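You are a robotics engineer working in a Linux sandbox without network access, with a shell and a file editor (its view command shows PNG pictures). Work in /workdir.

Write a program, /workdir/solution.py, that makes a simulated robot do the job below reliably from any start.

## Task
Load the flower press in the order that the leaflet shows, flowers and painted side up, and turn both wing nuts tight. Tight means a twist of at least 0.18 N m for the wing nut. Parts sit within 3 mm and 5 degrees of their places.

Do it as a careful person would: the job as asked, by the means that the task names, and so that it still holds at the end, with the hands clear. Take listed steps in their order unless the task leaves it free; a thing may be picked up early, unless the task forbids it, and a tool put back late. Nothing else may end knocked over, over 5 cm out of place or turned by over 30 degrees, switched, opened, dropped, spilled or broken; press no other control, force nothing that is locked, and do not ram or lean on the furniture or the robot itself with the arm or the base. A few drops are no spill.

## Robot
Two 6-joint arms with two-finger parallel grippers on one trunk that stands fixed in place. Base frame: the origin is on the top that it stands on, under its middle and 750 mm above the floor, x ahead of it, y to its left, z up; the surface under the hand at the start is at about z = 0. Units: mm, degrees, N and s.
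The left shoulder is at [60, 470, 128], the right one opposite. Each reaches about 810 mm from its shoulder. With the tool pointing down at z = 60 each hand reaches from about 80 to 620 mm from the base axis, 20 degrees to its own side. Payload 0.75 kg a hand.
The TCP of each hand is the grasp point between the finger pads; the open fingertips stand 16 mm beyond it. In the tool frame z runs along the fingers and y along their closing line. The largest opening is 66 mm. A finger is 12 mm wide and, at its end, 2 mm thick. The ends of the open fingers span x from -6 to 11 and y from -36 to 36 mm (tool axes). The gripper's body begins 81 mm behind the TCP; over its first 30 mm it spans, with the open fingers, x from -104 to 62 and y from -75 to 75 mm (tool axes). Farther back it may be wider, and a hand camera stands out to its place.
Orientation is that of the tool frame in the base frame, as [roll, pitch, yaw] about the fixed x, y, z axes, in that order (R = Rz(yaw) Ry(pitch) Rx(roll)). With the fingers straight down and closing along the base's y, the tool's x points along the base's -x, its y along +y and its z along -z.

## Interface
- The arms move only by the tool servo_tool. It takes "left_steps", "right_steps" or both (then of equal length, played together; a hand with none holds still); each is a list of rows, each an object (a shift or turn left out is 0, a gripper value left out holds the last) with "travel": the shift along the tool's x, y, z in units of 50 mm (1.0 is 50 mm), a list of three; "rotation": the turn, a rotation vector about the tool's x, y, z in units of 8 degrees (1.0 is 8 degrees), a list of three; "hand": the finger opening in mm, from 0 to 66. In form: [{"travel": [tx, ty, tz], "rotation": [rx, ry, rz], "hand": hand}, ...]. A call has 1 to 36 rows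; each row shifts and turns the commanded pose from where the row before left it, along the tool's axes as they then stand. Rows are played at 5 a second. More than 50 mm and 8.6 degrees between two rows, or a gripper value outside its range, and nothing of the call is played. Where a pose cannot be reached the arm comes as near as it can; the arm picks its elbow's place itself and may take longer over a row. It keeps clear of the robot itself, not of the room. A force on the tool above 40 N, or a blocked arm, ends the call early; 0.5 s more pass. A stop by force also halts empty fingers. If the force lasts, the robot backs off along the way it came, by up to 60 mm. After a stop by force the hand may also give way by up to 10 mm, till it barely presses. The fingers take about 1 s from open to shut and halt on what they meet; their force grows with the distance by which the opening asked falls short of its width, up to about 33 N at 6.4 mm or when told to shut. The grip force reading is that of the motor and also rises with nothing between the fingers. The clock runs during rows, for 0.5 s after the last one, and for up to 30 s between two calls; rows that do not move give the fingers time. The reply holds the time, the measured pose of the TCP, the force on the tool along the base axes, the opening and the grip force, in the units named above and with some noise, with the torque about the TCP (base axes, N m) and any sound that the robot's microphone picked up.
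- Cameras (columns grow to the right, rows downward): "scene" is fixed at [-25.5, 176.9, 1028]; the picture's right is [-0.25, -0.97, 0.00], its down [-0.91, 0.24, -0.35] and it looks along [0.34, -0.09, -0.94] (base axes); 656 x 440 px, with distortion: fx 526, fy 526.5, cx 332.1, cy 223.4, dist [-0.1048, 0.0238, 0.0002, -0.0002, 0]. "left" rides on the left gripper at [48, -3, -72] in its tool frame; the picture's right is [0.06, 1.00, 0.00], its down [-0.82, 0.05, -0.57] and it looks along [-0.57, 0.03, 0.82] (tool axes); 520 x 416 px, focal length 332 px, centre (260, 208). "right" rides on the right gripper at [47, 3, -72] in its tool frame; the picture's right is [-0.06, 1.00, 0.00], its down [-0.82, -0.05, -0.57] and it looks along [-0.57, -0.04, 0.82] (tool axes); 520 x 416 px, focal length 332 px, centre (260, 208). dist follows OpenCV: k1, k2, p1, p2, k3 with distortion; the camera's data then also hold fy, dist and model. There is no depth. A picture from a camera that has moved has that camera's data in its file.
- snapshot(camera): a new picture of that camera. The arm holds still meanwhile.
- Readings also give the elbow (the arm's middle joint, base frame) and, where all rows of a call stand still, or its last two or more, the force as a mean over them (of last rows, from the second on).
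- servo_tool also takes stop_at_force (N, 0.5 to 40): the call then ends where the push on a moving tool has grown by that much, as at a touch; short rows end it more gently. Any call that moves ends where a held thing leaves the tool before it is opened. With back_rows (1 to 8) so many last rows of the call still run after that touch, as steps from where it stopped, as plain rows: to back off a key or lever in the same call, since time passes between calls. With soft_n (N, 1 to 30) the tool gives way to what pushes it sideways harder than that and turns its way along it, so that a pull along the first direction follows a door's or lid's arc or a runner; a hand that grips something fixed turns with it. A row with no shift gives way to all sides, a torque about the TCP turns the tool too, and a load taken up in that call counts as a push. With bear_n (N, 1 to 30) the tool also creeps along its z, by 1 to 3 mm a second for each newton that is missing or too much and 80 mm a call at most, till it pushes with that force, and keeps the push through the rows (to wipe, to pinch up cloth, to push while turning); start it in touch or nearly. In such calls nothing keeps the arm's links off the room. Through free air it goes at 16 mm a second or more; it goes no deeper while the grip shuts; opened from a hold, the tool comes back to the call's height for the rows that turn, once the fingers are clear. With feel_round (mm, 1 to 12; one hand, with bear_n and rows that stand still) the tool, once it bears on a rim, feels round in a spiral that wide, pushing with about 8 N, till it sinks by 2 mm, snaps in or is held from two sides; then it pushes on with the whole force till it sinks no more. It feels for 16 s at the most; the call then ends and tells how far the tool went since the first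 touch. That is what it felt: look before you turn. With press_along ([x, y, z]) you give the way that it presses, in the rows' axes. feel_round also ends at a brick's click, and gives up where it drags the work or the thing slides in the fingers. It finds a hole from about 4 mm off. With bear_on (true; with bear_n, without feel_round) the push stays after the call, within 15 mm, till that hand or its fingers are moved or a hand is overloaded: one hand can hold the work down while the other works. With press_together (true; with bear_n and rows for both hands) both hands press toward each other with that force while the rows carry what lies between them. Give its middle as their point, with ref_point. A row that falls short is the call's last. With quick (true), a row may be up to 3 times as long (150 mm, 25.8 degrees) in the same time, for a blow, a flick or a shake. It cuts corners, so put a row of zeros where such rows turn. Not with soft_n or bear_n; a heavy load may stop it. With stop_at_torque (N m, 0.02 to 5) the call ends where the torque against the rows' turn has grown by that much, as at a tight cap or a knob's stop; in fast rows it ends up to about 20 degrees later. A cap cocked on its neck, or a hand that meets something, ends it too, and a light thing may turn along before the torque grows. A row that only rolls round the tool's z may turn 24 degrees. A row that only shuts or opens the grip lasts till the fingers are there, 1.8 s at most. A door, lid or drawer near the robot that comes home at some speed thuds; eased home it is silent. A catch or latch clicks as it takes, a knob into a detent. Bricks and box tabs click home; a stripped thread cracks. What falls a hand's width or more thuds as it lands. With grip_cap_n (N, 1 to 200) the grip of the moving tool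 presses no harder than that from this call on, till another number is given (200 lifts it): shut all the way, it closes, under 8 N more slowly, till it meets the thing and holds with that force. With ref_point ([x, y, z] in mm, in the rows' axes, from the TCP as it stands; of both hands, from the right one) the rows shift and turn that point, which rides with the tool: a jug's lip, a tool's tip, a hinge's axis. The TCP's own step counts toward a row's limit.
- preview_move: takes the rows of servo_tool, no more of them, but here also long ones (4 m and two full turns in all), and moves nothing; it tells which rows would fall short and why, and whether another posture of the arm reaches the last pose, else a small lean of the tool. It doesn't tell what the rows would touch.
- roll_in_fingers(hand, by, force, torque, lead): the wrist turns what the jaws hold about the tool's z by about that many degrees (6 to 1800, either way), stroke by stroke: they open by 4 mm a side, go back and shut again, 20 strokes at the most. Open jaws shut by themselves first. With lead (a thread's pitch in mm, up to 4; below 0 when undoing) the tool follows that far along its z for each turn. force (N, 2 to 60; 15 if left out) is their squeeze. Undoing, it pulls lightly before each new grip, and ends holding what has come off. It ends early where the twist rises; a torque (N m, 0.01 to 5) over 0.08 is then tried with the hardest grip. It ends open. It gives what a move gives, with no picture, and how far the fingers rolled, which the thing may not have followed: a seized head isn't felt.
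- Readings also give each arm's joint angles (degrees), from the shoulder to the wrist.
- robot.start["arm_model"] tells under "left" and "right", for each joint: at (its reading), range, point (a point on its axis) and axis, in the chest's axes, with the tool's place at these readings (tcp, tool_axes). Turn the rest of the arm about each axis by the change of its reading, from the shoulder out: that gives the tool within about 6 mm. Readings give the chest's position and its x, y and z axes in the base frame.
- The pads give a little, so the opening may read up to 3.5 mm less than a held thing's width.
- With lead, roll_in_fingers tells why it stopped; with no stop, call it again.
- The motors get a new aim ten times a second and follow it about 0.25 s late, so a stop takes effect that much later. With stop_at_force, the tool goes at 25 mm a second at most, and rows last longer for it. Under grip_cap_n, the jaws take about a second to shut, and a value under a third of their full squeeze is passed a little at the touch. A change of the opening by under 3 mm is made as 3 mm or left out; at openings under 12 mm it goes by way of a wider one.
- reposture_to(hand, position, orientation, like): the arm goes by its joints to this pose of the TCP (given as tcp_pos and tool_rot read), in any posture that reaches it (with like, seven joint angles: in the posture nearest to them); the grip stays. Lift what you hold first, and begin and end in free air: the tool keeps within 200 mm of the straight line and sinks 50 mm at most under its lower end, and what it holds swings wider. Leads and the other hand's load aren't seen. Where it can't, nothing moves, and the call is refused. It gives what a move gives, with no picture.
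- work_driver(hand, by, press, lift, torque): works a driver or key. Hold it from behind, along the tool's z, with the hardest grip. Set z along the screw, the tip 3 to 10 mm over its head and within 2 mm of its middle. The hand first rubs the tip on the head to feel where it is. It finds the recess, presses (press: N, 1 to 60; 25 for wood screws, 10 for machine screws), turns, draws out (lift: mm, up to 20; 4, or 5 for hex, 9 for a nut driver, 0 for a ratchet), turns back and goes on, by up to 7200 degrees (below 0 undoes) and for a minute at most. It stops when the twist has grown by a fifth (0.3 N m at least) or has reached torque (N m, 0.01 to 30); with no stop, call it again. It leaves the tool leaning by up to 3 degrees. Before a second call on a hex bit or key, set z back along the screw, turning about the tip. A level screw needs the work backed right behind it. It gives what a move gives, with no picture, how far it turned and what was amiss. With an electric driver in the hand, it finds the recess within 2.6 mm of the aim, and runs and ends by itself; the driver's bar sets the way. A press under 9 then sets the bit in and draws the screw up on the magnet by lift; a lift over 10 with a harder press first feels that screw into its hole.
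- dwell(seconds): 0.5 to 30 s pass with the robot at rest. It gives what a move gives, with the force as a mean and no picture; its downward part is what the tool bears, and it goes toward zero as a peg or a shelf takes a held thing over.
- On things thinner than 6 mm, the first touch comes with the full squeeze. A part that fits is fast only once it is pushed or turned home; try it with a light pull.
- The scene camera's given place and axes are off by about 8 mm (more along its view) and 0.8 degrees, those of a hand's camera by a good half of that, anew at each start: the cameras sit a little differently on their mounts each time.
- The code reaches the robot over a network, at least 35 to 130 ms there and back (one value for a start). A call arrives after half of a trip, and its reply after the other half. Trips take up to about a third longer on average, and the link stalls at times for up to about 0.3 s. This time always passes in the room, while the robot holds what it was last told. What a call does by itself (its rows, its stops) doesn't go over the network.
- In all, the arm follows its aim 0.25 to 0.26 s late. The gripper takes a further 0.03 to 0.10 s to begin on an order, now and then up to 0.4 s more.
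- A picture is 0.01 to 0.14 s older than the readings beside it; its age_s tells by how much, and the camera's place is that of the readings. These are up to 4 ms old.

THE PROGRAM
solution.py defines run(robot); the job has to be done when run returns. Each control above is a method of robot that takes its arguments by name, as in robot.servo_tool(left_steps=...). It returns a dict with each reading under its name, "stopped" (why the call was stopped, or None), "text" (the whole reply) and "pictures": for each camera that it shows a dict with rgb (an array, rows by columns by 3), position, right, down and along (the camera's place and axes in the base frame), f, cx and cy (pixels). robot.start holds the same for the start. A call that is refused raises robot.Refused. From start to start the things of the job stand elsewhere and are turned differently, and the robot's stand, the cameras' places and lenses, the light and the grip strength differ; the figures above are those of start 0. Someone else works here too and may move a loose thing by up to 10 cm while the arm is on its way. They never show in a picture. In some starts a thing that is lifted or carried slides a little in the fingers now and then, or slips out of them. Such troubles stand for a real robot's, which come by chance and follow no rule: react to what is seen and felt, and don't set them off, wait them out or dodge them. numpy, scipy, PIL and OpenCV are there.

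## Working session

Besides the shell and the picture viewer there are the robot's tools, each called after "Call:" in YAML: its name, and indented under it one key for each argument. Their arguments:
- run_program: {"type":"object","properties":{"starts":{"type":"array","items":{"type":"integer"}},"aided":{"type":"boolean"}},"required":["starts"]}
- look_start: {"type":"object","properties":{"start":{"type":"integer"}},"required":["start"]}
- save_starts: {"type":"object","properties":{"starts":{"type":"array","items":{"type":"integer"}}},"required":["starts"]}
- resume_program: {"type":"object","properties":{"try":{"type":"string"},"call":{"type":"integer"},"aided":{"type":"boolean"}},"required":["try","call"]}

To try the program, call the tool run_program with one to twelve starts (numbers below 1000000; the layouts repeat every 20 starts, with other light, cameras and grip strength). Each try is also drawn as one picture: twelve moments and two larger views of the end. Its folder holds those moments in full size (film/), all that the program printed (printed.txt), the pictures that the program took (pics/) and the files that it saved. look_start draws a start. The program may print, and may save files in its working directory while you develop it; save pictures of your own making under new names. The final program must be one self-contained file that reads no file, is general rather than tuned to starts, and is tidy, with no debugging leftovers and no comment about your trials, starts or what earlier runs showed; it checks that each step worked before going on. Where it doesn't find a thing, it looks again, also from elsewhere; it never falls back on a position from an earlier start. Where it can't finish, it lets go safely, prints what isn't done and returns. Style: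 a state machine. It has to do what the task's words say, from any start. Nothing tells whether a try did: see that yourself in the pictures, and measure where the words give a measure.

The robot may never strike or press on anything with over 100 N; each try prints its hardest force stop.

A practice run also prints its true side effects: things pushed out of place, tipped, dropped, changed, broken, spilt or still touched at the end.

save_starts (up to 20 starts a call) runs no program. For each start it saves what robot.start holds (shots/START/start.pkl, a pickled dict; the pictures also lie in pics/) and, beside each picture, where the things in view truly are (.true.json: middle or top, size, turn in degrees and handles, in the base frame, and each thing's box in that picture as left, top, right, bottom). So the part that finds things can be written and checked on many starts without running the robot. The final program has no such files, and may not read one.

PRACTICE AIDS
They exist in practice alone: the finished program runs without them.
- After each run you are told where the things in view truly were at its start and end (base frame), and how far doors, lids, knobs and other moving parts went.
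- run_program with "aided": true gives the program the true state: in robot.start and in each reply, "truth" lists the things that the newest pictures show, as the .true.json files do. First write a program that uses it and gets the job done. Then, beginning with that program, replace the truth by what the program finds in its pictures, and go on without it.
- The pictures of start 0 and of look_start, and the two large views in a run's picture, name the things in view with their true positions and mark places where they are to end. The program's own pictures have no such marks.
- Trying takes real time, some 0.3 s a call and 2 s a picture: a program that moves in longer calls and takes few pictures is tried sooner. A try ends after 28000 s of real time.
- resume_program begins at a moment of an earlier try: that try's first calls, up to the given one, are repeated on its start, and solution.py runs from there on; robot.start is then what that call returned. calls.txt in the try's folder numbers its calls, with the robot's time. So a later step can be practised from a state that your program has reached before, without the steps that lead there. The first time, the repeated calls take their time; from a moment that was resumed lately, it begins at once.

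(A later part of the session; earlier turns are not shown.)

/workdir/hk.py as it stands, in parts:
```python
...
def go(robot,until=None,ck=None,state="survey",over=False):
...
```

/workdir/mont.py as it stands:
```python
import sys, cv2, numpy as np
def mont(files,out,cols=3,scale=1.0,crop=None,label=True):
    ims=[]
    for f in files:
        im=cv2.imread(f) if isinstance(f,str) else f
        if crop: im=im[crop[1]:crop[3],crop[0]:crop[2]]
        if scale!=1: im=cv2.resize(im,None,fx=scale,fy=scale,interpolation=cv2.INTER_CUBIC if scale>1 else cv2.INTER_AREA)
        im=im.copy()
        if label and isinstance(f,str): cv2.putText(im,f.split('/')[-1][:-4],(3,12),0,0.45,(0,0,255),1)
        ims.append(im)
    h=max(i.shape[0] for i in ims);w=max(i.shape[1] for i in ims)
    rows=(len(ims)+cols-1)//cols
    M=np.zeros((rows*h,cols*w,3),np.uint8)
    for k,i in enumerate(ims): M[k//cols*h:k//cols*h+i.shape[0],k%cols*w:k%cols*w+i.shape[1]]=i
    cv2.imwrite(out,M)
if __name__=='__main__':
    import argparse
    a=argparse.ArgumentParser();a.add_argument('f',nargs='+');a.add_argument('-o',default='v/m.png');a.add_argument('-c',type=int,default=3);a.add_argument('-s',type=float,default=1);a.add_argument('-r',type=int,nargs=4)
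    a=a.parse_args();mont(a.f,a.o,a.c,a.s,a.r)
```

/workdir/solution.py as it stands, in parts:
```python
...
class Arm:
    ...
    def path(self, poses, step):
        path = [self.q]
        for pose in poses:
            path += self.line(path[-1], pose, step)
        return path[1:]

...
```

Call:
run_program:
  starts: [108,109,110,111,112,113,114,115,116,117,118,119]

```text
start 108: the program ran to its end; ended at 1333 s after 749 calls; force stops 0; side effects: none; picture: runs/051_start108/film.png
truly, at the start (base frame, mm): flower press base middle [270.0, -50.0, 41.0], turned -148.0 degrees; corrugated card middle [227.0, 222.0, 16.0], turned -81.0 degrees; lavender blotter middle [395.0, -270.0, 16.0], turned -91.0 degrees; corrugated card middle [301.0, 232.0, 16.0], turned -82.0 degrees; fern blotter middle [245.0, -270.0, 16.0], turned -90.0 degrees; corrugated card middle [376.0, 241.0, 16.0], turned -83.0 degrees; daisy blotter middle [319.0, -270.0, 16.0], turned -89.0 degrees; corrugated card middle [449.0, 251.0, 16.0], turned -84.0 degrees; painted top board middle [469.0, -270.0, 19.0], turned -90.0 degrees; bobbin spacer middle [328.0, 390.0, 12.0], turned -39.0 degrees; bobbin spacer middle [332.0, 348.0, 12.0], turned -63.0 degrees; wing nut middle [358.0, -415.0, 12.0], turned 44.0 degrees; wing nut middle [573.0, -309.0, 6.0], turned -140.0 degrees; blotter tray middle [357.0, -305.0, 9.0], turned -90.0 degrees; card tray middle [334.0, 271.0, 7.0], turned -83.0 degrees; press leaflet middle [630.0, 0.0, 133.0], turned -90.0 degrees
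truly, at the end (base frame, mm): flower press base middle [266.0, -46.0, 41.0], turned -148.0 degrees; corrugated card middle [266.0, -47.0, 18.0], turned 32.0 degrees; lavender blotter middle [266.0, -45.0, 22.0], turned -148.0 degrees; corrugated card middle [266.0, -47.0, 26.0], turned 32.0 degrees; fern blotter middle [266.0, -46.0, 30.0], turned -148.0 degrees; corrugated card middle [266.0, -47.0, 34.0], turned 32.0 degrees; daisy blotter middle [266.0, -46.0, 38.0], turned -148.0 degrees; corrugated card middle [265.0, -47.0, 42.0], turned 32.0 degrees; painted top board middle [266.0, -46.0, 49.0], turned -149.0 degrees; bobbin spacer middle [323.0, -10.0, 60.0], turned 55.0 degrees; washer middle [323.0, -10.0, 68.0], turned -170.0 degrees; bobbin spacer middle [208.0, -82.0, 60.0], turned 51.0 degrees; washer middle [208.0, -82.0, 68.0], turned -80.0 degrees; wing nut middle [324.0, -10.0, 79.0], turned -86.0 degrees; wing nut middle [209.0, -82.0, 79.0], turned -79.0 degrees; card tray middle [334.0, 272.0, 7.0], turned -83.0 degrees
The card is in its place.
The lavender is in its place.
The card is in its place.
The fern is in its place.
The card is in its place.
The daisy is in its place.
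The card is in its place.
The board is in its place.
The spacer is in its place.
The spacer is in its place.
The washer is in its place.
The washer is in its place.
The nut is in its place.
The nut is in its place.
The near nut is tight: the wrist reads 0.47 N m.
The far nut is tight: the wrist reads 0.48 N m.
The near nut is tight: the wrist reads 0.43 N m.
The press is loaded and tight.

start 109: the program ran to its end; ended at 1261 s after 710 calls; force stops 0; side effects: none; picture: runs/051_start109/film.png
truly, at the start (base frame, mm): flower press base middle [295.0, -61.0, 41.0], turned 151.0 degrees; corrugated card middle [243.0, 210.0, 16.0], turned -88.0 degrees; lavender blotter middle [398.0, -297.0, 16.0], turned -92.0 degrees; corrugated card middle [317.0, 210.0, 16.0], turned -89.0 degrees; fern blotter middle [248.0, -295.0, 16.0], turned -91.0 degrees; corrugated card middle [393.0, 211.0, 16.0], turned -90.0 degrees; daisy blotter middle [322.0, -296.0, 16.0], turned -90.0 degrees; corrugated card middle [467.0, 212.0, 16.0], turned -91.0 degrees; painted top board middle [472.0, -298.0, 19.0], turned -91.0 degrees; washer middle [248.0, -425.0, 15.0], turned -91.0 degrees; bobbin spacer middle [374.0, 400.0, 7.0], turned 81.0 degrees; washer middle [303.0, -426.0, 15.0], turned -91.0 degrees; wing nut middle [378.0, -425.0, 15.0], turned -11.0 degrees; wing nut middle [527.0, -444.0, 8.0], turned -152.0 degrees; card tray middle [355.0, 246.0, 7.0], turned -89.0 degrees; blotter tray middle [359.0, -331.0, 9.0], turned -91.0 degrees
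truly, at the end (base frame, mm): flower press base middle [289.0, -59.0, 41.0], turned 152.0 degrees; corrugated card middle [289.0, -60.0, 18.0], turned -28.0 degrees; lavender blotter middle [290.0, -59.0, 22.0], turned 152.0 degrees; corrugated card middle [290.0, -60.0, 26.0], turned -28.0 degrees; fern blotter middle [289.0, -60.0, 30.0], turned 152.0 degrees; corrugated card middle [289.0, -60.0, 34.0], turned -28.0 degrees; daisy blotter middle [289.0, -59.0, 38.0], turned 152.0 degrees; corrugated card middle [289.0, -59.0, 42.0], turned -28.0 degrees; painted top board middle [288.0, -58.0, 49.0], turned 151.0 degrees; bobbin spacer middle [229.0, -26.0, 60.0], turned -99.0 degrees; washer middle [229.0, -26.0, 68.0], turned -161.0 degrees; bobbin spacer middle [348.0, -91.0, 60.0], turned 128.0 degrees; washer middle [348.0, -91.0, 68.0], turned -141.0 degrees; wing nut middle [229.0, -27.0, 79.0], turned -148.0 degrees; wing nut middle [349.0, -91.0, 79.0], turned -143.0 degrees; card tray middle [354.0, 247.0, 7.0], turned -89.0 degrees
The card is in its place.
The lavender is in its place.
The card is in its place.
The fern is in its place.
The card is in its place.
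The daisy is in its place.
The card is in its place.
The board is in its place.
The spacer is in its place.
The spacer is in its place.
The washer is in its place.
The washer is in its place.
The nut is in its place.
The nut is in its place.
The near nut is tight: the wrist reads 0.42 N m.
The far nut is tight: the wrist reads 0.43 N m.
The near nut is tight: the wrist reads 0.48 N m.
The press is loaded and tight.

start 110: the program ran to its end; ended at 1153 s after 604 calls; force stops 0; side effects: none; picture: runs/051_start110/film.png
truly, at the start (base frame, mm): flower press base middle [295.0, -10.0, 41.0], turned -177.0 degrees; corrugated card middle [233.0, 228.0, 16.0], turned -94.0 degrees; lavender blotter middle [395.0, -320.0, 16.0], turned -91.0 degrees; corrugated card middle [307.0, 221.0, 16.0], turned -95.0 degrees; fern blotter middle [245.0, -320.0, 16.0], turned -90.0 degrees; corrugated card middle [383.0, 213.0, 16.0], turned -96.0 degrees; daisy blotter middle [319.0, -320.0, 16.0], turned -89.0 degrees; corrugated card middle [456.0, 206.0, 16.0], turned -97.0 degrees; painted top board middle [469.0, -320.0, 19.0], turned -90.0 degrees; bobbin spacer middle [298.0, 352.0, 12.0], turned -96.0 degrees; washer middle [247.0, -450.0, 15.0], turned -90.0 degrees; bobbin spacer middle [388.0, 370.0, 12.0], turned -41.0 degrees; washer middle [302.0, -450.0, 15.0], turned -90.0 degrees; wing nut middle [377.0, -448.0, 15.0], turned -10.0 degrees; wing nut middle [609.0, -418.0, 6.0], turned 148.0 degrees; card tray middle [348.0, 252.0, 7.0], turned -96.0 degrees
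truly, at the end (base frame, mm): flower press base middle [283.0, -27.0, 41.0], turned -173.0 degrees; corrugated card middle [284.0, -27.0, 18.0], turned 7.0 degrees; lavender blotter middle [284.0, -26.0, 22.0], turned -173.0 degrees; corrugated card middle [284.0, -28.0, 26.0], turned 7.0 degrees; fern blotter middle [283.0, -26.0, 30.0], turned -173.0 degrees; corrugated card middle [284.0, -28.0, 34.0], turned 7.0 degrees; daisy blotter middle [284.0, -26.0, 38.0], turned -173.0 degrees; corrugated card middle [284.0, -28.0, 42.0], turned 6.0 degrees; painted top board middle [283.0, -27.0, 49.0], turned -174.0 degrees; bobbin spacer middle [215.0, -35.0, 60.0], turned -62.0 degrees; washer middle [351.0, -18.0, 68.0], turned -36.0 degrees; bobbin spacer middle [350.0, -19.0, 60.0], turned 70.0 degrees; washer middle [215.0, -36.0, 68.0], turned -17.0 degrees; wing nut middle [215.0, -35.0, 79.0], turned -106.0 degrees; wing nut middle [350.0, -19.0, 85.0], turned -82.0 degrees; card tray middle [348.0, 253.0, 7.0], turned -96.0 degrees
The card is in its place.
The lavender is in its place.
The card is in its place.
The fern is in its place.
The card is in its place.
The daisy is in its place.
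The card is in its place.
The board is in its place.
The spacer is in its place.
The spacer is in its place.
The washer is in its place.
The washer is in its place.
The nut is in its place.
The nut is in its place.
tighten: the wrist was stopped while turning a nut
tighten: the fingertips have missed the base
tighten: the fingertips have missed the base
tighten: the fingertips have missed the base
tighten: the fingertips have missed the base
tighten: the fingertips have missed the base
Not done: tighten a nut, tighten a nut, tighten a nut

start 111: the program ran to its end; ended at 1289 s after 731 calls; force stops 0; side effects: none; picture: runs/051_start111/film.png
truly, at the start (base frame, mm): flower press base middle [269.0, 21.0, 41.0], turned 122.0 degrees; corrugated card middle [216.0, 313.0, 16.0], turned -93.0 degrees; lavender blotter middle [395.0, -220.0, 16.0], turned -91.0 degrees; corrugated card middle [290.0, 307.0, 16.0], turned -94.0 degrees; fern blotter middle [245.0, -220.0, 16.0], turned -90.0 degrees; corrugated card middle [365.0, 301.0, 16.0], turned -95.0 degrees; daisy blotter middle [319.0, -220.0, 16.0], turned -89.0 degrees; corrugated card middle [439.0, 295.0, 16.0], turned -96.0 degrees; painted top board middle [469.0, -220.0, 19.0], turned -90.0 degrees; bobbin spacer middle [340.0, 448.0, 12.0], turned 4.0 degrees; washer middle [247.0, -350.0, 15.0], turned -90.0 degrees; bobbin spacer middle [293.0, 501.0, 7.0], turned 178.0 degrees; washer middle [302.0, -350.0, 15.0], turned -90.0 degrees; wing nut middle [400.0, -400.0, 7.0], turned 180.0 degrees; wing nut middle [420.0, -464.0, 7.0], turned -171.0 degrees; card tray middle [330.0, 339.0, 7.0], turned -95.0 degrees
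truly, at the end (base frame, mm): flower press base middle [267.0, 18.0, 41.0], turned 122.0 degrees; corrugated card middle [267.0, 17.0, 18.0], turned -58.0 degrees; lavender blotter middle [267.0, 18.0, 22.0], turned 122.0 degrees; corrugated card middle [267.0, 18.0, 26.0], turned -57.0 degrees; fern blotter middle [268.0, 18.0, 30.0], turned 122.0 degrees; corrugated card middle [267.0, 17.0, 34.0], turned -58.0 degrees; daisy blotter middle [268.0, 19.0, 38.0], turned 122.0 degrees; corrugated card middle [267.0, 18.0, 42.0], turned -58.0 degrees; painted top board middle [267.0, 18.0, 49.0], turned 121.0 degrees; bobbin spacer middle [231.0, 76.0, 60.0], turned 8.0 degrees; washer middle [302.0, -40.0, 68.0], turned 138.0 degrees; bobbin spacer middle [302.0, -39.0, 60.0], turned 170.0 degrees; washer middle [231.0, 76.0, 68.0], turned -173.0 degrees; wing nut middle [231.0, 76.0, 79.0], turned -169.0 degrees; wing nut middle [303.0, -39.0, 79.0], turned -169.0 degrees; blotter tray middle [357.0, -257.0, 9.0], turned -90.0 degrees
The card is in its place.
The lavender is in its place.
The card is in its place.
The fern is in its place.
The card is in its place.
The daisy is in its place.
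The card is in its place.
The board is in its place.
The spacer is in its place.
The spacer is in its place.
The washer is in its place.
The washer is in its place.
The nut is in its place.
The nut is in its place.
The near nut is tight: the wrist reads 0.47 N m.
The far nut is tight: the wrist reads 0.45 N m.
The near nut is tight: the wrist reads 0.44 N m.
The press is loaded and tight.

start 112: the program ran to its end; ended at 1164 s after 669 calls; force stops 0; side effects: none; picture: runs/051_start112/film.png
truly, at the start (base frame, mm): flower press base middle [350.0, 10.0, 41.0], turned 46.0 degrees; corrugated card middle [229.0, 277.0, 16.0], turned -97.0 degrees; lavender blotter middle [395.0, -320.0, 16.0], turned -91.0 degrees; corrugated card middle [303.0, 267.0, 16.0], turned -98.0 degrees; fern blotter middle [245.0, -320.0, 16.0], turned -90.0 degrees; corrugated card middle [378.0, 256.0, 16.0], turned -99.0 degrees; daisy blotter middle [319.0, -320.0, 16.0], turned -89.0 degrees; corrugated card middle [451.0, 246.0, 16.0], turned -100.0 degrees; painted top board middle [469.0, -320.0, 19.0], turned -90.0 degrees; bobbin spacer middle [299.0, 399.0, 12.0], turned -98.0 degrees; washer middle [247.0, -450.0, 15.0], turned -90.0 degrees; bobbin spacer middle [341.0, 380.0, 12.0], turned -121.0 degrees; washer middle [302.0, -450.0, 15.0], turned -90.0 degrees; wing nut middle [344.0, -503.0, 12.0], turned -112.0 degrees; wing nut middle [539.0, -329.0, 7.0], turned -64.0 degrees; card tray middle [345.0, 296.0, 7.0], turned -98.0 degrees
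truly, at the end (base frame, mm): flower press base middle [347.0, 11.0, 41.0], turned 46.0 degrees; corrugated card middle [349.0, 11.0, 18.0], turned 47.0 degrees; lavender blotter middle [348.0, 12.0, 22.0], turned -133.0 degrees; corrugated card middle [348.0, 10.0, 26.0], turned 46.0 degrees; fern blotter middle [348.0, 12.0, 30.0], turned -133.0 degrees; corrugated card middle [348.0, 10.0, 34.0], turned 47.0 degrees; daisy blotter middle [348.0, 12.0, 38.0], turned -133.0 degrees; corrugated card middle [348.0, 11.0, 42.0], turned 46.0 degrees; painted top board middle [347.0, 10.0, 49.0], turned -134.0 degrees; bobbin spacer middle [394.0, 59.0, 60.0], turned -55.0 degrees; washer middle [300.0, -39.0, 68.0], turned 22.0 degrees; bobbin spacer middle [300.0, -39.0, 60.0], turned -67.0 degrees; washer middle [395.0, 60.0, 68.0], turned -6.0 degrees; wing nut middle [301.0, -38.0, 79.0], turned -68.0 degrees; wing nut middle [394.0, 60.0, 79.0], turned -72.0 degrees; card tray middle [345.0, 296.0, 7.0], turned -98.0 degrees
The card is in its place.
The lavender is in its place.
The card is in its place.
The fern is in its place.
The card is in its place.
The daisy is in its place.
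The card is in its place.
The board is in its place.
The spacer is in its place.
The spacer is in its place.
The washer is in its place.
The washer is in its place.
The nut is in its place.
The nut is in its place.
The near nut is tight: the wrist reads 0.44 N m.
The far nut is tight: the wrist reads 0.54 N m.
The near nut is tight: the wrist reads 0.47 N m.
The press is loaded and tight.

start 113: the program ran to its end; ended at 1252 s after 717 calls; force stops 0; side effects: none; picture: runs/051_start113/film.png
truly, at the start (base frame, mm): flower press base middle [339.0, 128.0, 41.0], turned 20.0 degrees; corrugated card middle [245.0, 320.0, 16.0], turned -89.0 degrees; lavender blotter middle [395.0, -220.0, 16.0], turned -91.0 degrees; corrugated card middle [319.0, 320.0, 16.0], turned -89.0 degrees; fern blotter middle [245.0, -220.0, 16.0], turned -90.0 degrees; corrugated card middle [395.0, 320.0, 16.0], turned -91.0 degrees; daisy blotter middle [319.0, -220.0, 16.0], turned -89.0 degrees; corrugated card middle [469.0, 320.0, 16.0], turned -91.0 degrees; painted top board middle [469.0, -220.0, 19.0], turned -90.0 degrees; bobbin spacer middle [297.0, 450.0, 12.0], turned -90.0 degrees; washer middle [247.0, -350.0, 15.0], turned -90.0 degrees; bobbin spacer middle [374.0, 500.0, 7.0], turned -114.0 degrees; washer middle [302.0, -350.0, 15.0], turned -90.0 degrees; wing nut middle [396.0, -340.0, 12.0], turned -171.0 degrees; wing nut middle [607.0, -357.0, 6.0], turned -57.0 degrees; blotter tray middle [357.0, -255.0, 9.0], turned -90.0 degrees
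truly, at the end (base frame, mm): flower press base middle [332.0, 123.0, 41.0], turned 19.0 degrees; corrugated card middle [332.0, 122.0, 18.0], turned 19.0 degrees; lavender blotter middle [332.0, 123.0, 22.0], turned -161.0 degrees; corrugated card middle [332.0, 124.0, 26.0], turned 19.0 degrees; fern blotter middle [332.0, 122.0, 30.0], turned -161.0 degrees; corrugated card middle [332.0, 122.0, 34.0], turned 19.0 degrees; daisy blotter middle [331.0, 123.0, 38.0], turned -162.0 degrees; corrugated card middle [331.0, 123.0, 42.0], turned 18.0 degrees; painted top board middle [332.0, 123.0, 49.0], turned -162.0 degrees; bobbin spacer middle [396.0, 145.0, 60.0], turned -93.0 degrees; washer middle [267.0, 102.0, 68.0], turned -97.0 degrees; bobbin spacer middle [267.0, 101.0, 60.0], turned -6.0 degrees; washer middle [396.0, 145.0, 68.0], turned -94.0 degrees; wing nut middle [268.0, 101.0, 79.0], turned -99.0 degrees; wing nut middle [397.0, 145.0, 79.0], turned -111.0 degrees; blotter tray middle [356.0, -256.0, 9.0], turned -90.0 degrees
The card is in its place.
The lavender is in its place.
The card is in its place.
The fern is in its place.
The card is in its place.
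The daisy is in its place.
The card is in its place.
The board is in its place.
The spacer is in its place.
The spacer is in its place.
The washer is in its place.
The washer is in its place.
The nut is in its place.
The nut is in its place.
tighten: the wrist was stopped while turning a nut
The near nut is tight: the wrist reads 0.48 N m.
The far nut is tight: the wrist reads 0.53 N m.
The near nut is tight: the wrist reads 0.42 N m.
The press is loaded and tight.

start 114: the program ran to its end; ended at 1223 s after 693 calls; force stops 0; side effects: none; picture: runs/051_start114/film.png
truly, at the start (base frame, mm): flower press base middle [322.0, -85.0, 41.0], turned 44.0 degrees; corrugated card middle [242.0, 226.0, 16.0], turned -89.0 degrees; lavender blotter middle [391.0, -328.0, 16.0], turned -95.0 degrees; corrugated card middle [316.0, 226.0, 16.0], turned -90.0 degrees; fern blotter middle [242.0, -318.0, 16.0], turned -94.0 degrees; corrugated card middle [392.0, 226.0, 16.0], turned -91.0 degrees; daisy blotter middle [315.0, -323.0, 16.0], turned -93.0 degrees; corrugated card middle [466.0, 226.0, 16.0], turned -92.0 degrees; painted top board middle [465.0, -333.0, 19.0], turned -94.0 degrees; bobbin spacer middle [294.0, 356.0, 12.0], turned -90.0 degrees; washer middle [235.0, -448.0, 15.0], turned -94.0 degrees; bobbin spacer middle [335.0, 380.0, 12.0], turned -105.0 degrees; washer middle [290.0, -451.0, 15.0], turned -94.0 degrees; wing nut middle [330.0, -481.0, 12.0], turned -99.0 degrees; wing nut middle [598.0, -316.0, 6.0], turned 98.0 degrees; card tray middle [354.0, 261.0, 7.0], turned -90.0 degrees
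truly, at the end (base frame, mm): flower press base middle [315.0, -81.0, 41.0], turned 45.0 degrees; corrugated card middle [316.0, -81.0, 18.0], turned 45.0 degrees; lavender blotter middle [315.0, -80.0, 22.0], turned -134.0 degrees; corrugated card middle [315.0, -80.0, 26.0], turned 45.0 degrees; fern blotter middle [315.0, -79.0, 30.0], turned -135.0 degrees; corrugated card middle [316.0, -80.0, 34.0], turned 45.0 degrees; daisy blotter middle [315.0, -79.0, 38.0], turned -135.0 degrees; corrugated card middle [315.0, -81.0, 42.0], turned 45.0 degrees; painted top board middle [314.0, -81.0, 49.0], turned -135.0 degrees; bobbin spacer middle [267.0, -129.0, 60.0], turned -57.0 degrees; washer middle [267.0, -129.0, 68.0], turned -58.0 degrees; bobbin spacer middle [362.0, -33.0, 60.0], turned 23.0 degrees; washer middle [362.0, -32.0, 68.0], turned -7.0 degrees; wing nut middle [362.0, -32.0, 79.0], turned -66.0 degrees; wing nut middle [267.0, -129.0, 79.0], turned -75.0 degrees; card tray middle [353.0, 263.0, 7.0], turned -89.0 degrees
The card is in its place.
The lavender is in its place.
The card is in its place.
The fern is in its place.
The card is in its place.
The daisy is in its place.
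The card is in its place.
The board is in its place.
The spacer is in its place.
The spacer is in its place.
The washer is in its place.
The washer is in its place.
The nut is in its place.
The nut is in its place.
The near nut is tight: the wrist reads 0.49 N m.
The far nut is tight: the wrist reads 0.42 N m.
The near nut is tight: the wrist reads 0.51 N m.
The press is loaded and tight.

start 115: the program ran to its end; ended at 659 s after 349 calls; force stops 2, the hardest at 40 N; side effects: none; picture: runs/051_start115/film.png
truly, at the start (base frame, mm): flower press base middle [391.0, -31.0, 41.0], turned -24.0 degrees; corrugated card middle [245.0, 220.0, 16.0], turned -89.0 degrees; lavender blotter middle [391.0, -325.0, 16.0], turned -88.0 degrees; corrugated card middle [319.0, 220.0, 16.0], turned -90.0 degrees; fern blotter middle [241.0, -333.0, 16.0], turned -87.0 degrees; corrugated card middle [395.0, 220.0, 16.0], turned -91.0 degrees; daisy blotter middle [315.0, -329.0, 16.0], turned -86.0 degrees; corrugated card middle [469.0, 220.0, 16.0], turned -92.0 degrees; painted top board middle [465.0, -321.0, 19.0], turned -87.0 degrees; bobbin spacer middle [345.0, 402.0, 7.0], turned -113.0 degrees; washer middle [250.0, -463.0, 15.0], turned -87.0 degrees; bobbin spacer middle [414.0, 400.0, 7.0], turned 70.0 degrees; washer middle [305.0, -460.0, 15.0], turned -87.0 degrees; wing nut middle [360.0, -455.0, 12.0], turned 111.0 degrees; wing nut middle [490.0, -468.0, 12.0], turned 3.0 degrees; card tray middle [357.0, 255.0, 7.0], turned -90.0 degrees
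truly, at the end (base frame, mm): flower press base middle [272.0, -21.0, 41.0], turned -4.0 degrees; corrugated card middle [245.0, 220.0, 16.0], turned -89.0 degrees; lavender blotter middle [391.0, -325.0, 16.0], turned -88.0 degrees; corrugated card middle [319.0, 220.0, 16.0], turned -90.0 degrees; fern blotter middle [241.0, -333.0, 16.0], turned -87.0 degrees; corrugated card middle [395.0, 220.0, 16.0], turned -91.0 degrees; daisy blotter middle [315.0, -329.0, 16.0], turned -86.0 degrees; corrugated card middle [469.0, 220.0, 16.0], turned -92.0 degrees; painted top board middle [465.0, -321.0, 19.0], turned -87.0 degrees; bobbin spacer middle [345.0, 402.0, 7.0], turned -113.0 degrees; washer middle [250.0, -463.0, 15.0], turned -87.0 degrees; washer middle [305.0, -460.0, 15.0], turned -87.0 degrees; wing nut middle [360.0, -455.0, 12.0], turned 111.0 degrees; wing nut middle [490.0, -468.0, 12.0], turned 3.0 degrees; card tray middle [357.0, 255.0, 7.0], turned -90.0 degrees; blotter tray middle [355.0, -362.0, 9.0], turned -87.0 degrees
fetch_base: the left arm was stopped on its way
fetch_base: the left arm was stopped on its way
fetch_base: the base does not come to the work place
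fetch_base: the base does not come to the work place
fetch_base: the base does not come to the work place
fetch_base: the base does not come to the work place
Not done: fit a card, fit a lavender, fit a card, fit a fern, fit a card, fit a daisy, fit a card, fit a board, fit a spacer, fit a spacer, fit a washer, fit a washer, fit a nut, fit a nut, tighten a nut, tighten a nut, tighten a nut, put the press back

start 116: the program ran to its end; ended at 1306 s after 800 calls; force stops 0; side effects: none; picture: runs/051_start116/film.png
truly, at the start (base frame, mm): flower press base middle [386.0, 17.0, 41.0], turned -155.0 degrees; corrugated card middle [244.0, 278.0, 16.0], turned -86.0 degrees; lavender blotter middle [395.0, -220.0, 16.0], turned -91.0 degrees; corrugated card middle [318.0, 282.0, 16.0], turned -87.0 degrees; fern blotter middle [245.0, -220.0, 16.0], turned -90.0 degrees; corrugated card middle [394.0, 286.0, 16.0], turned -88.0 degrees; daisy blotter middle [319.0, -220.0, 16.0], turned -89.0 degrees; corrugated card middle [468.0, 289.0, 16.0], turned -89.0 degrees; painted top board middle [469.0, -220.0, 19.0], turned -90.0 degrees; bobbin spacer middle [290.0, 411.0, 12.0], turned -87.0 degrees; washer middle [247.0, -350.0, 15.0], turned -90.0 degrees; bobbin spacer middle [344.0, 429.0, 12.0], turned 9.0 degrees; washer middle [302.0, -350.0, 15.0], turned -90.0 degrees; wing nut middle [360.0, -397.0, 9.0], turned 124.0 degrees; wing nut middle [425.0, -405.0, 6.0], turned -176.0 degrees; card tray middle [354.0, 319.0, 7.0], turned -87.0 degrees
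truly, at the end (base frame, mm): flower press base middle [283.0, -8.0, 41.0], turned 178.0 degrees; corrugated card middle [284.0, -9.0, 18.0], turned -1.0 degrees; lavender blotter middle [284.0, -7.0, 22.0], turned 179.0 degrees; corrugated card middle [284.0, -9.0, 26.0], turned -1.0 degrees; fern blotter middle [285.0, -8.0, 30.0], turned 178.0 degrees; corrugated card middle [284.0, -9.0, 34.0], turned -2.0 degrees; daisy blotter middle [284.0, -7.0, 37.0], turned 179.0 degrees; corrugated card middle [284.0, -9.0, 41.0], turned -1.0 degrees; painted top board middle [284.0, -8.0, 48.0], turned 179.0 degrees; bobbin spacer middle [351.0, -10.0, 60.0], turned -132.0 degrees; washer middle [351.0, -9.0, 67.0], turned 176.0 degrees; bobbin spacer middle [216.0, -6.0, 60.0], turned 90.0 degrees; washer middle [215.0, -6.0, 67.0], turned -42.0 degrees; wing nut middle [360.0, -398.0, 9.0], turned 126.0 degrees; wing nut middle [351.0, -10.0, 85.0], turned -91.0 degrees; blotter tray middle [356.0, -257.0, 9.0], turned -90.0 degrees
The card is in its place.
The lavender is in its place.
The card is in its place.
The fern is in its place.
The card is in its place.
The daisy is in its place.
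The card is in its place.
The board is in its place.
The spacer is in its place.
The spacer is in its place.
The washer is in its place.
The washer is in its place.
The nut is in its place.
fetch_nut: no loose wing nut is to be seen
fetch_nut: no loose wing nut is to be seen
fetch_nut: no loose wing nut is to be seen
fetch_nut: no loose wing nut is to be seen
fetch_nut: no loose wing nut is to be seen
fetch_nut: no loose wing nut is to be seen
Not done: fit a nut, tighten a nut, tighten a nut, tighten a nut, put the press back

start 117: the program ran to its end; ended at 1321 s after 726 calls; force stops 0; side effects: none; picture: runs/051_start117/film.png
truly, at the start (base frame, mm): flower press base middle [270.0, -114.0, 41.0], turned -30.0 degrees; corrugated card middle [243.0, 204.0, 16.0], turned -87.0 degrees; lavender blotter middle [396.0, -331.0, 16.0], turned -90.0 degrees; corrugated card middle [317.0, 206.0, 16.0], turned -88.0 degrees; fern blotter middle [246.0, -333.0, 16.0], turned -89.0 degrees; corrugated card middle [393.0, 208.0, 16.0], turned -89.0 degrees; daisy blotter middle [320.0, -332.0, 16.0], turned -88.0 degrees; corrugated card middle [467.0, 210.0, 16.0], turned -90.0 degrees; painted top board middle [470.0, -331.0, 19.0], turned -89.0 degrees; bobbin spacer middle [291.0, 335.0, 12.0], turned -88.0 degrees; washer middle [249.0, -463.0, 15.0], turned -89.0 degrees; bobbin spacer middle [392.0, 358.0, 12.0], turned -123.0 degrees; washer middle [304.0, -462.0, 15.0], turned -89.0 degrees; wing nut middle [363.0, -470.0, 12.0], turned 176.0 degrees; wing nut middle [585.0, -318.0, 6.0], turned 150.0 degrees; blotter tray middle [358.0, -367.0, 9.0], turned -89.0 degrees
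truly, at the end (base frame, mm): flower press base middle [268.0, -113.0, 41.0], turned -29.0 degrees; corrugated card middle [268.0, -114.0, 18.0], turned -29.0 degrees; lavender blotter middle [269.0, -112.0, 22.0], turned 151.0 degrees; corrugated card middle [268.0, -113.0, 26.0], turned -29.0 degrees; fern blotter middle [269.0, -113.0, 30.0], turned 151.0 degrees; corrugated card middle [268.0, -114.0, 34.0], turned -29.0 degrees; daisy blotter middle [268.0, -112.0, 38.0], turned 150.0 degrees; corrugated card middle [268.0, -114.0, 42.0], turned -30.0 degrees; painted top board middle [268.0, -113.0, 49.0], turned 150.0 degrees; bobbin spacer middle [326.0, -146.0, 60.0], turned -99.0 degrees; washer middle [326.0, -146.0, 68.0], turned -56.0 degrees; bobbin spacer middle [209.0, -78.0, 60.0], turned -76.0 degrees; washer middle [209.0, -79.0, 68.0], turned -75.0 degrees; wing nut middle [327.0, -146.0, 79.0], turned -141.0 degrees; wing nut middle [209.0, -79.0, 79.0], turned -150.0 degrees; card tray middle [353.0, 244.0, 7.0], turned -88.0 degrees
The card is in its place.
The lavender is in its place.
The card is in its place.
The fern is in its place.
The card is in its place.
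The daisy is in its place.
The card is in its place.
The board is in its place.
The spacer is in its place.
The spacer is in its place.
The washer is in its place.
The washer is in its place.
The nut is in its place.
The nut is in its place.
The near nut is tight: the wrist reads 0.49 N m.
The far nut is tight: the wrist reads 0.43 N m.
The near nut is tight: the wrist reads 0.51 N m.
The press is loaded and tight.

start 118: the program ran to its end; ended at 1257 s after 719 calls; force stops 0; side effects: none; picture: runs/051_start118/film.png
truly, at the start (base frame, mm): flower press base middle [263.0, -46.0, 41.0], turned -41.0 degrees; corrugated card middle [232.0, 227.0, 16.0], turned -94.0 degrees; lavender blotter middle [395.0, -320.0, 16.0], turned -91.0 degrees; corrugated card middle [306.0, 221.0, 16.0], turned -95.0 degrees; fern blotter middle [245.0, -320.0, 16.0], turned -90.0 degrees; corrugated card middle [382.0, 214.0, 16.0], turned -96.0 degrees; daisy blotter middle [319.0, -320.0, 16.0], turned -89.0 degrees; corrugated card middle [455.0, 207.0, 16.0], turned -97.0 degrees; painted top board middle [469.0, -320.0, 19.0], turned -90.0 degrees; washer middle [247.0, -450.0, 15.0], turned -90.0 degrees; bobbin spacer middle [346.0, 369.0, 12.0], turned 36.0 degrees; washer middle [302.0, -450.0, 15.0], turned -90.0 degrees; wing nut middle [377.0, -448.0, 15.0], turned -10.0 degrees; wing nut middle [475.0, -510.0, 6.0], turned -138.0 degrees; blotter tray middle [357.0, -355.0, 9.0], turned -90.0 degrees; card tray middle [347.0, 252.0, 7.0], turned -95.0 degrees
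truly, at the end (base frame, mm): flower press base middle [261.0, -44.0, 41.0], turned -40.0 degrees; corrugated card middle [260.0, -43.0, 18.0], turned -41.0 degrees; lavender blotter middle [260.0, -42.0, 22.0], turned 139.0 degrees; corrugated card middle [260.0, -44.0, 26.0], turned -41.0 degrees; fern blotter middle [261.0, -43.0, 30.0], turned 139.0 degrees; corrugated card middle [261.0, -43.0, 34.0], turned -41.0 degrees; daisy blotter middle [261.0, -43.0, 38.0], turned 139.0 degrees; corrugated card middle [260.0, -44.0, 42.0], turned -41.0 degrees; painted top board middle [260.0, -43.0, 49.0], turned 139.0 degrees; bobbin spacer middle [208.0, 1.0, 60.0], turned -122.0 degrees; washer middle [208.0, 1.0, 68.0], turned -47.0 degrees; bobbin spacer middle [311.0, -88.0, 60.0], turned 74.0 degrees; washer middle [312.0, -87.0, 68.0], turned -133.0 degrees; wing nut middle [209.0, 1.0, 79.0], turned -175.0 degrees; wing nut middle [312.0, -88.0, 79.0], turned -159.0 degrees; card tray middle [346.0, 254.0, 7.0], turned -95.0 degrees
The card is in its place.
The lavender is in its place.
The card is in its place.
The fern is in its place.
The card is in its place.
The daisy is in its place.
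The card is in its place.
The board is in its place.
The spacer is in its place.
The spacer is in its place.
The washer is in its place.
The washer is in its place.
The nut is in its place.
The nut is in its place.
tighten: the wrist was stopped while turning a nut
The near nut is tight: the wrist reads 0.47 N m.
The far nut is tight: the wrist reads 0.52 N m.
The near nut is tight: the wrist reads 0.55 N m.
The press is loaded and tight.

start 119: the program ran to its end; ended at 1426 s after 795 calls; force stops 0; side effects: none; picture: runs/051_start119/film.png
truly, at the start (base frame, mm): flower press base middle [351.0, -71.0, 41.0], turned 116.0 degrees; corrugated card middle [235.0, 235.0, 16.0], turned -92.0 degrees; lavender blotter middle [390.0, -327.0, 16.0], turned -97.0 degrees; corrugated card middle [309.0, 230.0, 16.0], turned -93.0 degrees; fern blotter middle [241.0, -311.0, 16.0], turned -96.0 degrees; corrugated card middle [385.0, 225.0, 16.0], turned -94.0 degrees; daisy blotter middle [315.0, -319.0, 16.0], turned -95.0 degrees; corrugated card middle [459.0, 221.0, 16.0], turned -95.0 degrees; painted top board middle [464.0, -335.0, 19.0], turned -96.0 degrees; bobbin spacer middle [295.0, 361.0, 12.0], turned -94.0 degrees; washer middle [229.0, -441.0, 15.0], turned -96.0 degrees; bobbin spacer middle [375.0, 356.0, 12.0], turned -94.0 degrees; washer middle [284.0, -446.0, 15.0], turned -96.0 degrees; wing nut middle [321.0, -498.0, 10.0], turned -88.0 degrees; wing nut middle [474.0, -485.0, 12.0], turned 1.0 degrees; blotter tray middle [349.0, -358.0, 9.0], turned -96.0 degrees
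truly, at the end (base frame, mm): flower press base middle [341.0, -62.0, 41.0], turned 118.0 degrees; corrugated card middle [340.0, -63.0, 18.0], turned -62.0 degrees; lavender blotter middle [341.0, -62.0, 22.0], turned 118.0 degrees; corrugated card middle [340.0, -63.0, 26.0], turned -62.0 degrees; fern blotter middle [341.0, -63.0, 30.0], turned 118.0 degrees; corrugated card middle [342.0, -62.0, 34.0], turned -62.0 degrees; daisy blotter middle [341.0, -63.0, 38.0], turned 119.0 degrees; corrugated card middle [340.0, -63.0, 42.0], turned -62.0 degrees; painted top board middle [340.0, -62.0, 49.0], turned 117.0 degrees; bobbin spacer middle [309.0, -2.0, 60.0], turned -176.0 degrees; washer middle [309.0, -2.0, 68.0], turned 116.0 degrees; bobbin spacer middle [372.0, -122.0, 60.0], turned -175.0 degrees; washer middle [372.0, -122.0, 68.0], turned -130.0 degrees; wing nut middle [309.0, -2.0, 79.0], turned -176.0 degrees; wing nut middle [373.0, -122.0, 79.0], turned -177.0 degrees; card tray middle [348.0, 265.0, 7.0], turned -93.0 degrees
The card is in its place.
The lavender is in its place.
The card is in its place.
The fern is in its place.
The card is in its place.
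The daisy is in its place.
The card is in its place.
The board is in its place.
The spacer is in its place.
The spacer is in its place.
The washer is in its place.
The washer is in its place.
The nut is in its place.
pass_nut: the left hand cannot reach [ 272. -122.  102.]
The nut is in its place.
tighten: the wrist was stopped while turning a nut
The near nut is tight: the wrist reads 0.42 N m.
The far nut is tight: the wrist reads 0.45 N m.
The near nut is tight: the wrist reads 0.45 N m.
The press is loaded and tight.
```

```bash
cd /workdir; ls runs/051_start115 runs/051_start115/pics | head -30; cat pm.py; cat t21.py; head -5 runs/051_start115/calls.txt | cut -c1-300
```

```text
runs/051_start115:
calls.txt
film
film.png
pics
printed.txt
solution.py

runs/051_start115/pics:
000_left.json
000_left.png
000_right.json
000_right.png
000_scene.json
000_scene.png
004_left.json
004_left.png
006_left.json
006_left.png
009_left.json
009_left.png
012_left.json
012_left.png
014_left.json
014_left.png
017_left.json
017_left.png
019_left.json
019_left.png
022_left.json
"""pm.py DIR call call ... : montage of the snapshots of those calls"""
import sys
from off import *
def pngs(d):
    rs=records(d); ps=sorted(glob.glob(d+'/pics/*.png'),key=lambda p:int(p.split('/')[-1].split('_')[0])); idx=[i for i,r in enumerate(rs,1) if r[0]=='snapshot']
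    return dict(zip(idx,ps[len(ps)-len(idx):])),rs
if __name__=='__main__':
    m,rs=pngs(sys.argv[1])
    print(' '.join(m[int(a)] for a in sys.argv[2:]))
import sys
from off import *
d,a,b=sys.argv[1],int(sys.argv[2]),int(sys.argv[3]); side=sys.argv[4] if len(sys.argv)>4 else 'right'
n0=int(sys.argv[5]) if len(sys.argv)>5 else 0
for i,(n,k,r) in enumerate(records(d),1+n0):
    if a<=i<=b and not isinstance(r,str) and n!='snapshot':
        rows=k.get('left_steps') or k.get('right_steps') or []
        print(i,n[:5],'L' if 'left_steps' in k else 'R',len(rows),[x['hand'] for x in rows if 'hand' in x],r['time_s'],r[side+'_tcp_pos'],r[side+'_tool_rot'],'F',r[side+'_wrist_force'],'w',r[side+'_gripper_width'],r[side+'_finger_force'],(r['stopped'] or '')[:60])
1 3.4 s servo_tool
2 5.9 s servo_tool
3 6.0 s snapshot
4 8.9 s servo_tool
5 9.0 s snapshot
```

View /workdir/runs/051_start115/film.png

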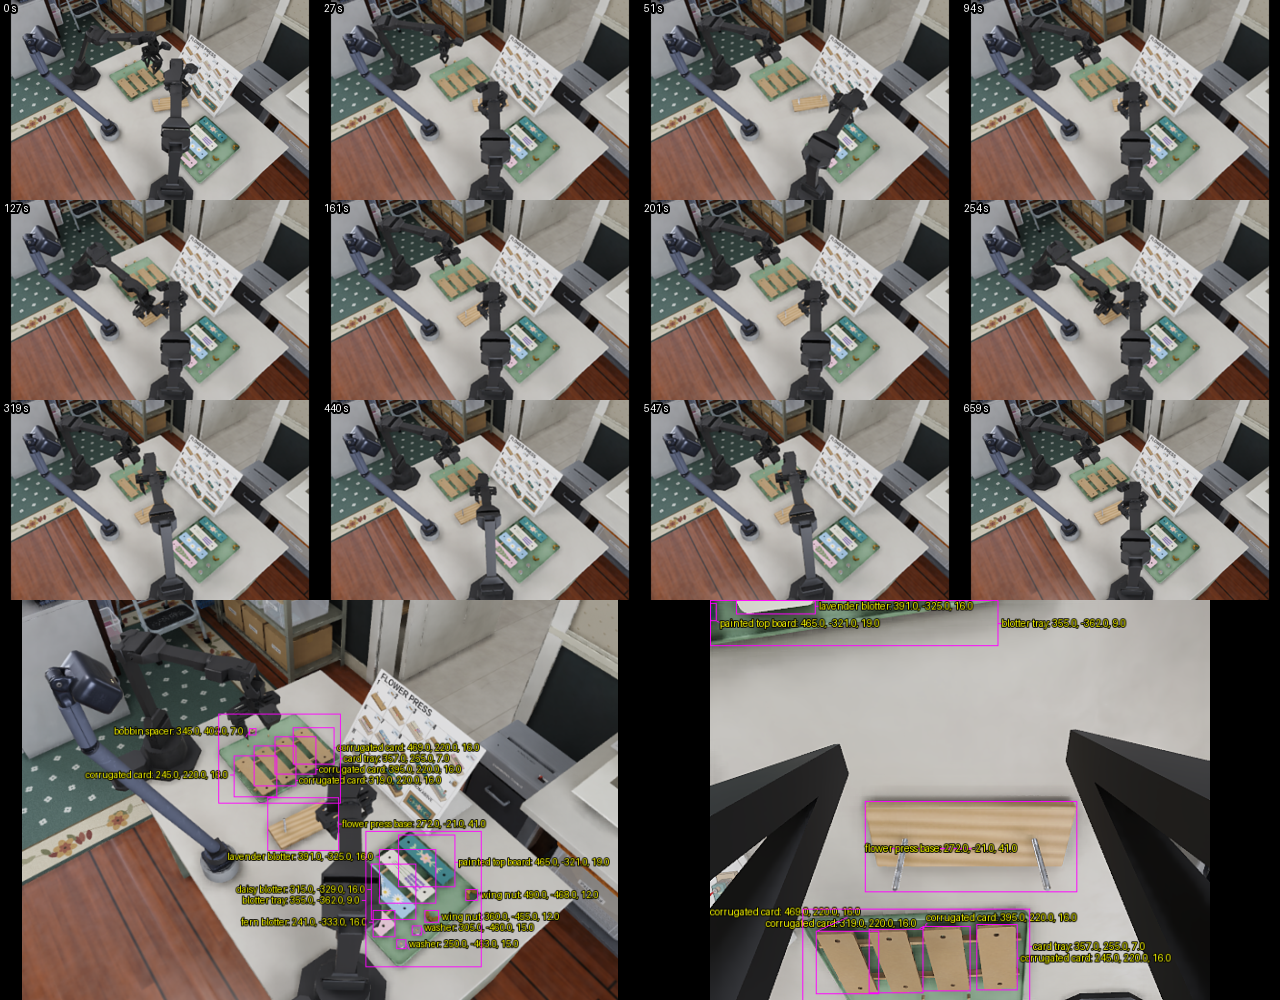

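```bash
cd /workdir && cat off.py dev.py | head -120; grep -n -i -E "stop|force" runs/051_start115/calls.txt | head; grep -n -i -E "stop|force|left the" runs/051_start110/calls.txt | head; tail -45 runs/051_start110/calls.txt | awk '{printf "%s %s %s; ",$1,$2,substr($4,1,4)}'; ls runs/051_start110/pics | tail -24 | grep png | tr '\n' ' '; cat runs/051_start110/pics/004_left.json
```

```text
"""offline helpers"""
import pickle, time, json, glob, numpy as np, cv2
import press as P
from press import *
from dev import load, draw, xyh
from mont import mont
np.set_printoptions(precision=2,suppress=True,linewidth=170)
class FakeRobot:
    def __init__(s,start): s.start=start
def pic(png):
    d=json.load(open(png[:-4]+'.json')); d['rgb']=cv2.imread(png)[...,::-1].copy(); return d
def lview(h,png,opening=66.1):
    p=pic(png); q=h.chain.inverse(camera_pose(p)@inv(h.nominal_mount))
    if q is not None: h.q=q
    return View(h,p,opening)
def last(): return sorted(glob.glob('/workdir/runs/*'))[-1]

class End(BaseException): pass
def records(d):
    out=[]
    with open(d+'/rec.pkl','rb') as f:
        while True:
            try: out.append(pickle.load(f))
            except EOFError: return out
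class Replay:
    """gives back the recorded replies of a run, with its pictures"""
    class Refused(Exception): pass
    def __init__(s,d,n0=0):
        s.start=pickle.load(open(d+'/start.pkl','rb')); s.recs=records(d); s.i=0; s.n=n0; s.truth=s.start.get('truth'); s.t=0
        pngs=[p for p in sorted(glob.glob(d+'/pics/*.png'))]
        ns=sum(r[0]=='snapshot' for r in s.recs); s.pngs=pngs[len(pngs)-ns:]; s.k=0
    def __getattr__(s,name):
        def g(**k):
            if s.i>=len(s.recs): raise End('recording over')
            n,a,r=s.recs[s.i]; s.i+=1; s.n+=1
            if n!=name: raise End(f'diverged at {s.n}: {name} for {n}')
            if isinstance(r,str): raise s.Refused(r)
            if name=='snapshot':
                s.png=s.pngs[s.k]; s.k+=1
                r['pictures'][a['camera']]['rgb']=cv2.imread(s.png)[...,::-1].copy()
            if r.get('truth'): s.truth=r['truth']
            s.t=r.get('time_s',s.t)
            return r
        return g
"""dev harness: logging, checkpoints, truth"""
import sys, os, pickle, time, copy
sys.path.insert(0,'/workdir')
import numpy as np, cv2
import press as P
from press import *
np.set_printoptions(precision=2,suppress=True,linewidth=170)
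OUT=None
def pr(*a):
    global OUT
    if OUT is None: OUT=open('out.txt','w')
    print(*a,file=OUT,flush=True)
REC=None
def strip(r):
    r=dict(r)
    if 'pictures' in r: r['pictures']={c:{a:b for a,b in p.items() if a!='rgb'} for c,p in r['pictures'].items()}
    return r
def rec(x):
    global REC
    if REC is None: REC=open('rec.pkl','wb')
    pickle.dump(x,REC); REC.flush()
class Wrap:
    """counts calls, keeps newest truth"""
    def __init__(s,robot,n=0):
        s._r=robot; s.start=robot.start; s.Refused=robot.Refused; s.n=n; s.truth=robot.start.get('truth'); s.t=0
        pickle.dump(robot.start,open('start.pkl','wb'))
    def __getattr__(s,name):
        f=getattr(s._r,name)
        def g(**k):
            s.n+=1
            try: r=f(**k)
            except s.Refused as e:
                rec((name,k,'refused '+str(e))); raise
            rec((name,k,strip(r)))
            if r.get('truth'): s.truth=r['truth']
            if 'time_s' in r: s.t=r['time_s']
            return r
        return g
def true(w,word):
    return [(t['centre'],t['yaw'],t['tilt']) for t in (w.truth or []) if word in t['name']]
class Pk(pickle.Pickler):
    def persistent_id(s,o): return 'robot' if isinstance(o,Wrap) else None
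def save(w,obj,name):
    with open(f'ck_{name}.pkl','wb') as f:
        p=Pk(f);p.dump((w.n,obj))
    pr('checkpoint',name,'call',w.n,'t',w.t)
def load(w,path):
    class U(pickle.Unpickler):
        def persistent_load(s,i): return w
    n,obj=U(open(path,'rb')).load()
    if w is not None: w.n=n
    return obj
def draw(v,items,scale=1):
    im=np.clip(v.rgb[...,::-1]*255,0,255).astype(np.uint8)
    im=cv2.resize(im,None,fx=scale,fy=scale,interpolation=cv2.INTER_CUBIC)
    for outline,pose in items:
        _,px,_=v.trace(outline,pose)
        for u in (px+.5)*scale-.5: cv2.circle(im,(int(round(u[0])),int(round(u[1]))),0 if scale==1 else 1,(0,0,255),-1)
    return im
def xyh(p): return np.r_[p[:3,3],heading(p),tilt(p)]
560 1060.8 serv; 561 1062.7 serv; 562 1066.7 serv; 563 1070.2 serv; 564 1073.7 serv; 565 1075.7 serv; 566 1077.0 serv; 567 1078.2 serv; 568 1080.1 serv; 569 1082.1 serv; 570 1084.4 serv; 571 1084.5 snap; 572 1086.6 serv; 573 1088.5 serv; 574 1092.7 serv; 575 1094.8 serv; 576 1096.0 serv; 577 1097.3 serv; 578 1099.1 serv; 579 1101.2 serv; 580 1103.4 serv; 581 1103.6 snap; 582 1105.9 serv; 583 1107.8 serv; 584 1112.1 serv; 585 1114.1 serv; 586 1115.4 serv; 587 1116.6 serv; 588 1118.5 serv; 589 1120.5 serv; 590 1122.8 serv; 591 1123.0 snap; 592 1125.2 serv; 593 1127.1 serv; 594 1131.4 serv; 595 1134.8 serv; 596 1138.3 serv; 597 1141.7 serv; 598 1143.8 serv; 599 1145.1 serv; 600 1146.3 serv; 601 1148.2 serv; 602 1150.2 serv; 603 1151.5 serv; 604 1152.7 serv; 543_right.png 546_right.png 550_right.png 553_right.png 565_right.png 577_right.png 589_right.png 606_right.png 616_right.png 629_right.png 639_right.png 649_right.png {"position": [132.9, 166.0, 212.3], "right": [-0.0547, 0.9981, 0.0272], "down": [0.9623, 0.0454, 0.2684], "along": [0.2667, 0.0408, -0.9629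], "f": 332.0, "cx": 260.0, "cy": 208.0, "age_s": 0.041}
```

```bash
cd /workdir && python3 mont.py runs/051_start110/pics/{589,606,616,649}_right.png -o v/m.png -c 2 -s 0.9; ls runs/051_start110/film | tr '\n' ' '; ls runs/051_start116/pics | grep png | tail -130 | tr '\n' ' '
```

```text
00_0s.png 01_38s.png 02_86s.png 03_132s.png 04_189s.png 05_267s.png 06_415s.png 07_577s.png 08_710s.png 09_830s.png 10_1022s.png 11_1153s.png 563_left.png 565_left.png 567_left.png 569_left.png 571_left.png 573_left.png 578_right.png 582_left.png 584_left.png 586_left.png 589_right.png 591_right.png 593_right.png 595_right.png 597_right.png 599_right.png 601_right.png 603_right.png 605_right.png 607_right.png 609_right.png 611_right.png 613_right.png 617_left.png 619_left.png 621_left.png 623_left.png 625_left.png 627_left.png 629_left.png 631_left.png 633_left.png 635_left.png 637_left.png 639_left.png 641_left.png 643_left.png 645_left.png 647_left.png 649_left.png 656_right.png 659_left.png 661_left.png 663_left.png 666_right.png 668_right.png 670_right.png 672_right.png 674_right.png 676_right.png 678_right.png 680_right.png 682_right.png 684_right.png 686_right.png 688_right.png 690_right.png 693_left.png 696_left.png 698_left.png 700_left.png 702_left.png 704_left.png 706_left.png 708_left.png 710_left.png 712_left.png 714_left.png 719_right.png 722_left.png 724_left.png 726_left.png 729_right.png 731_right.png 733_right.png 735_right.png 738_right.png 740_right.png 742_right.png 744_right.png 746_right.png 748_right.png 750_right.png 752_right.png 754_right.png 757_left.png 759_left.png 761_left.png 763_left.png 765_left.png 767_left.png 769_left.png 771_left.png 773_left.png 775_left.png 777_left.png 783_right.png 786_left.png 788_left.png 790_left.png 793_right.png 795_right.png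 797_right.png 799_right.png 801_right.png 803_right.png 805_right.png 807_right.png 809_right.png 811_right.png 813_right.png 815_right.png 817_right.png 820_left.png 822_left.png 824_left.png 827_left.png 829_left.png 831_left.png 833_left.png 835_left.png 837_left.png 839_left.png 841_left.png 843_left.png 845_left.png 847_left.png 849_left.png 851_left.png 853_left.png 
```

View /workdir/v/m.png

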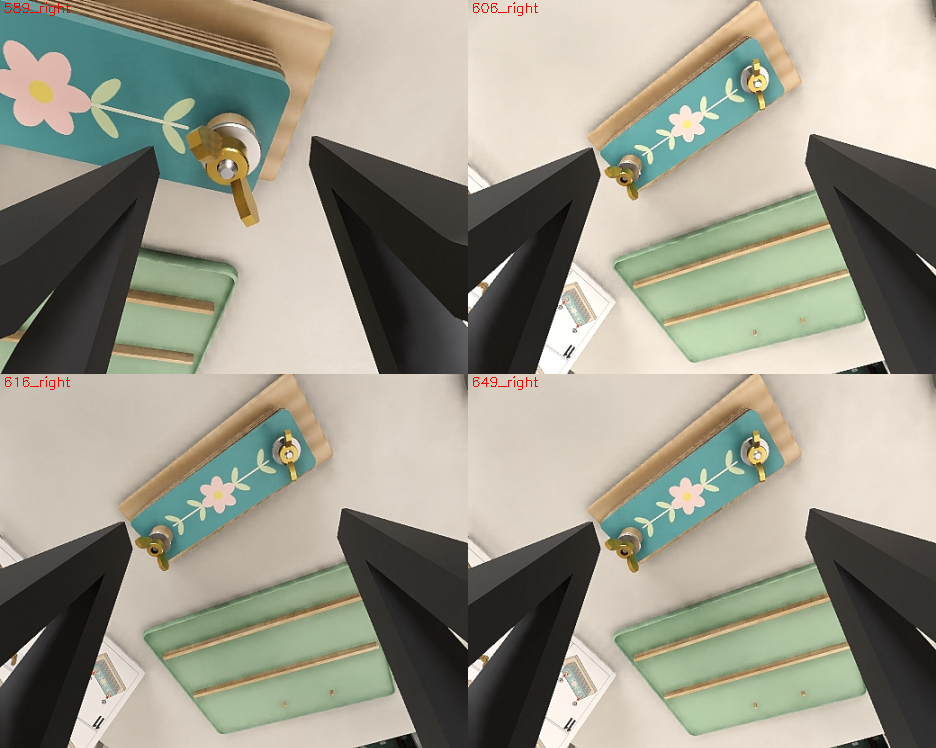

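```bash
cd /workdir && cat > stub.py <<'E'
import sys; sys.path.insert(0,'/workdir')
from hk import *
def run(robot): go(robot)
E
cp stub.py solution.py; python3 mont.py runs/051_start116/pics/{589,591,593,595,597,599}_right.png -o v/m.png -c 3 -s 0.8
```

```text
(no output)
```

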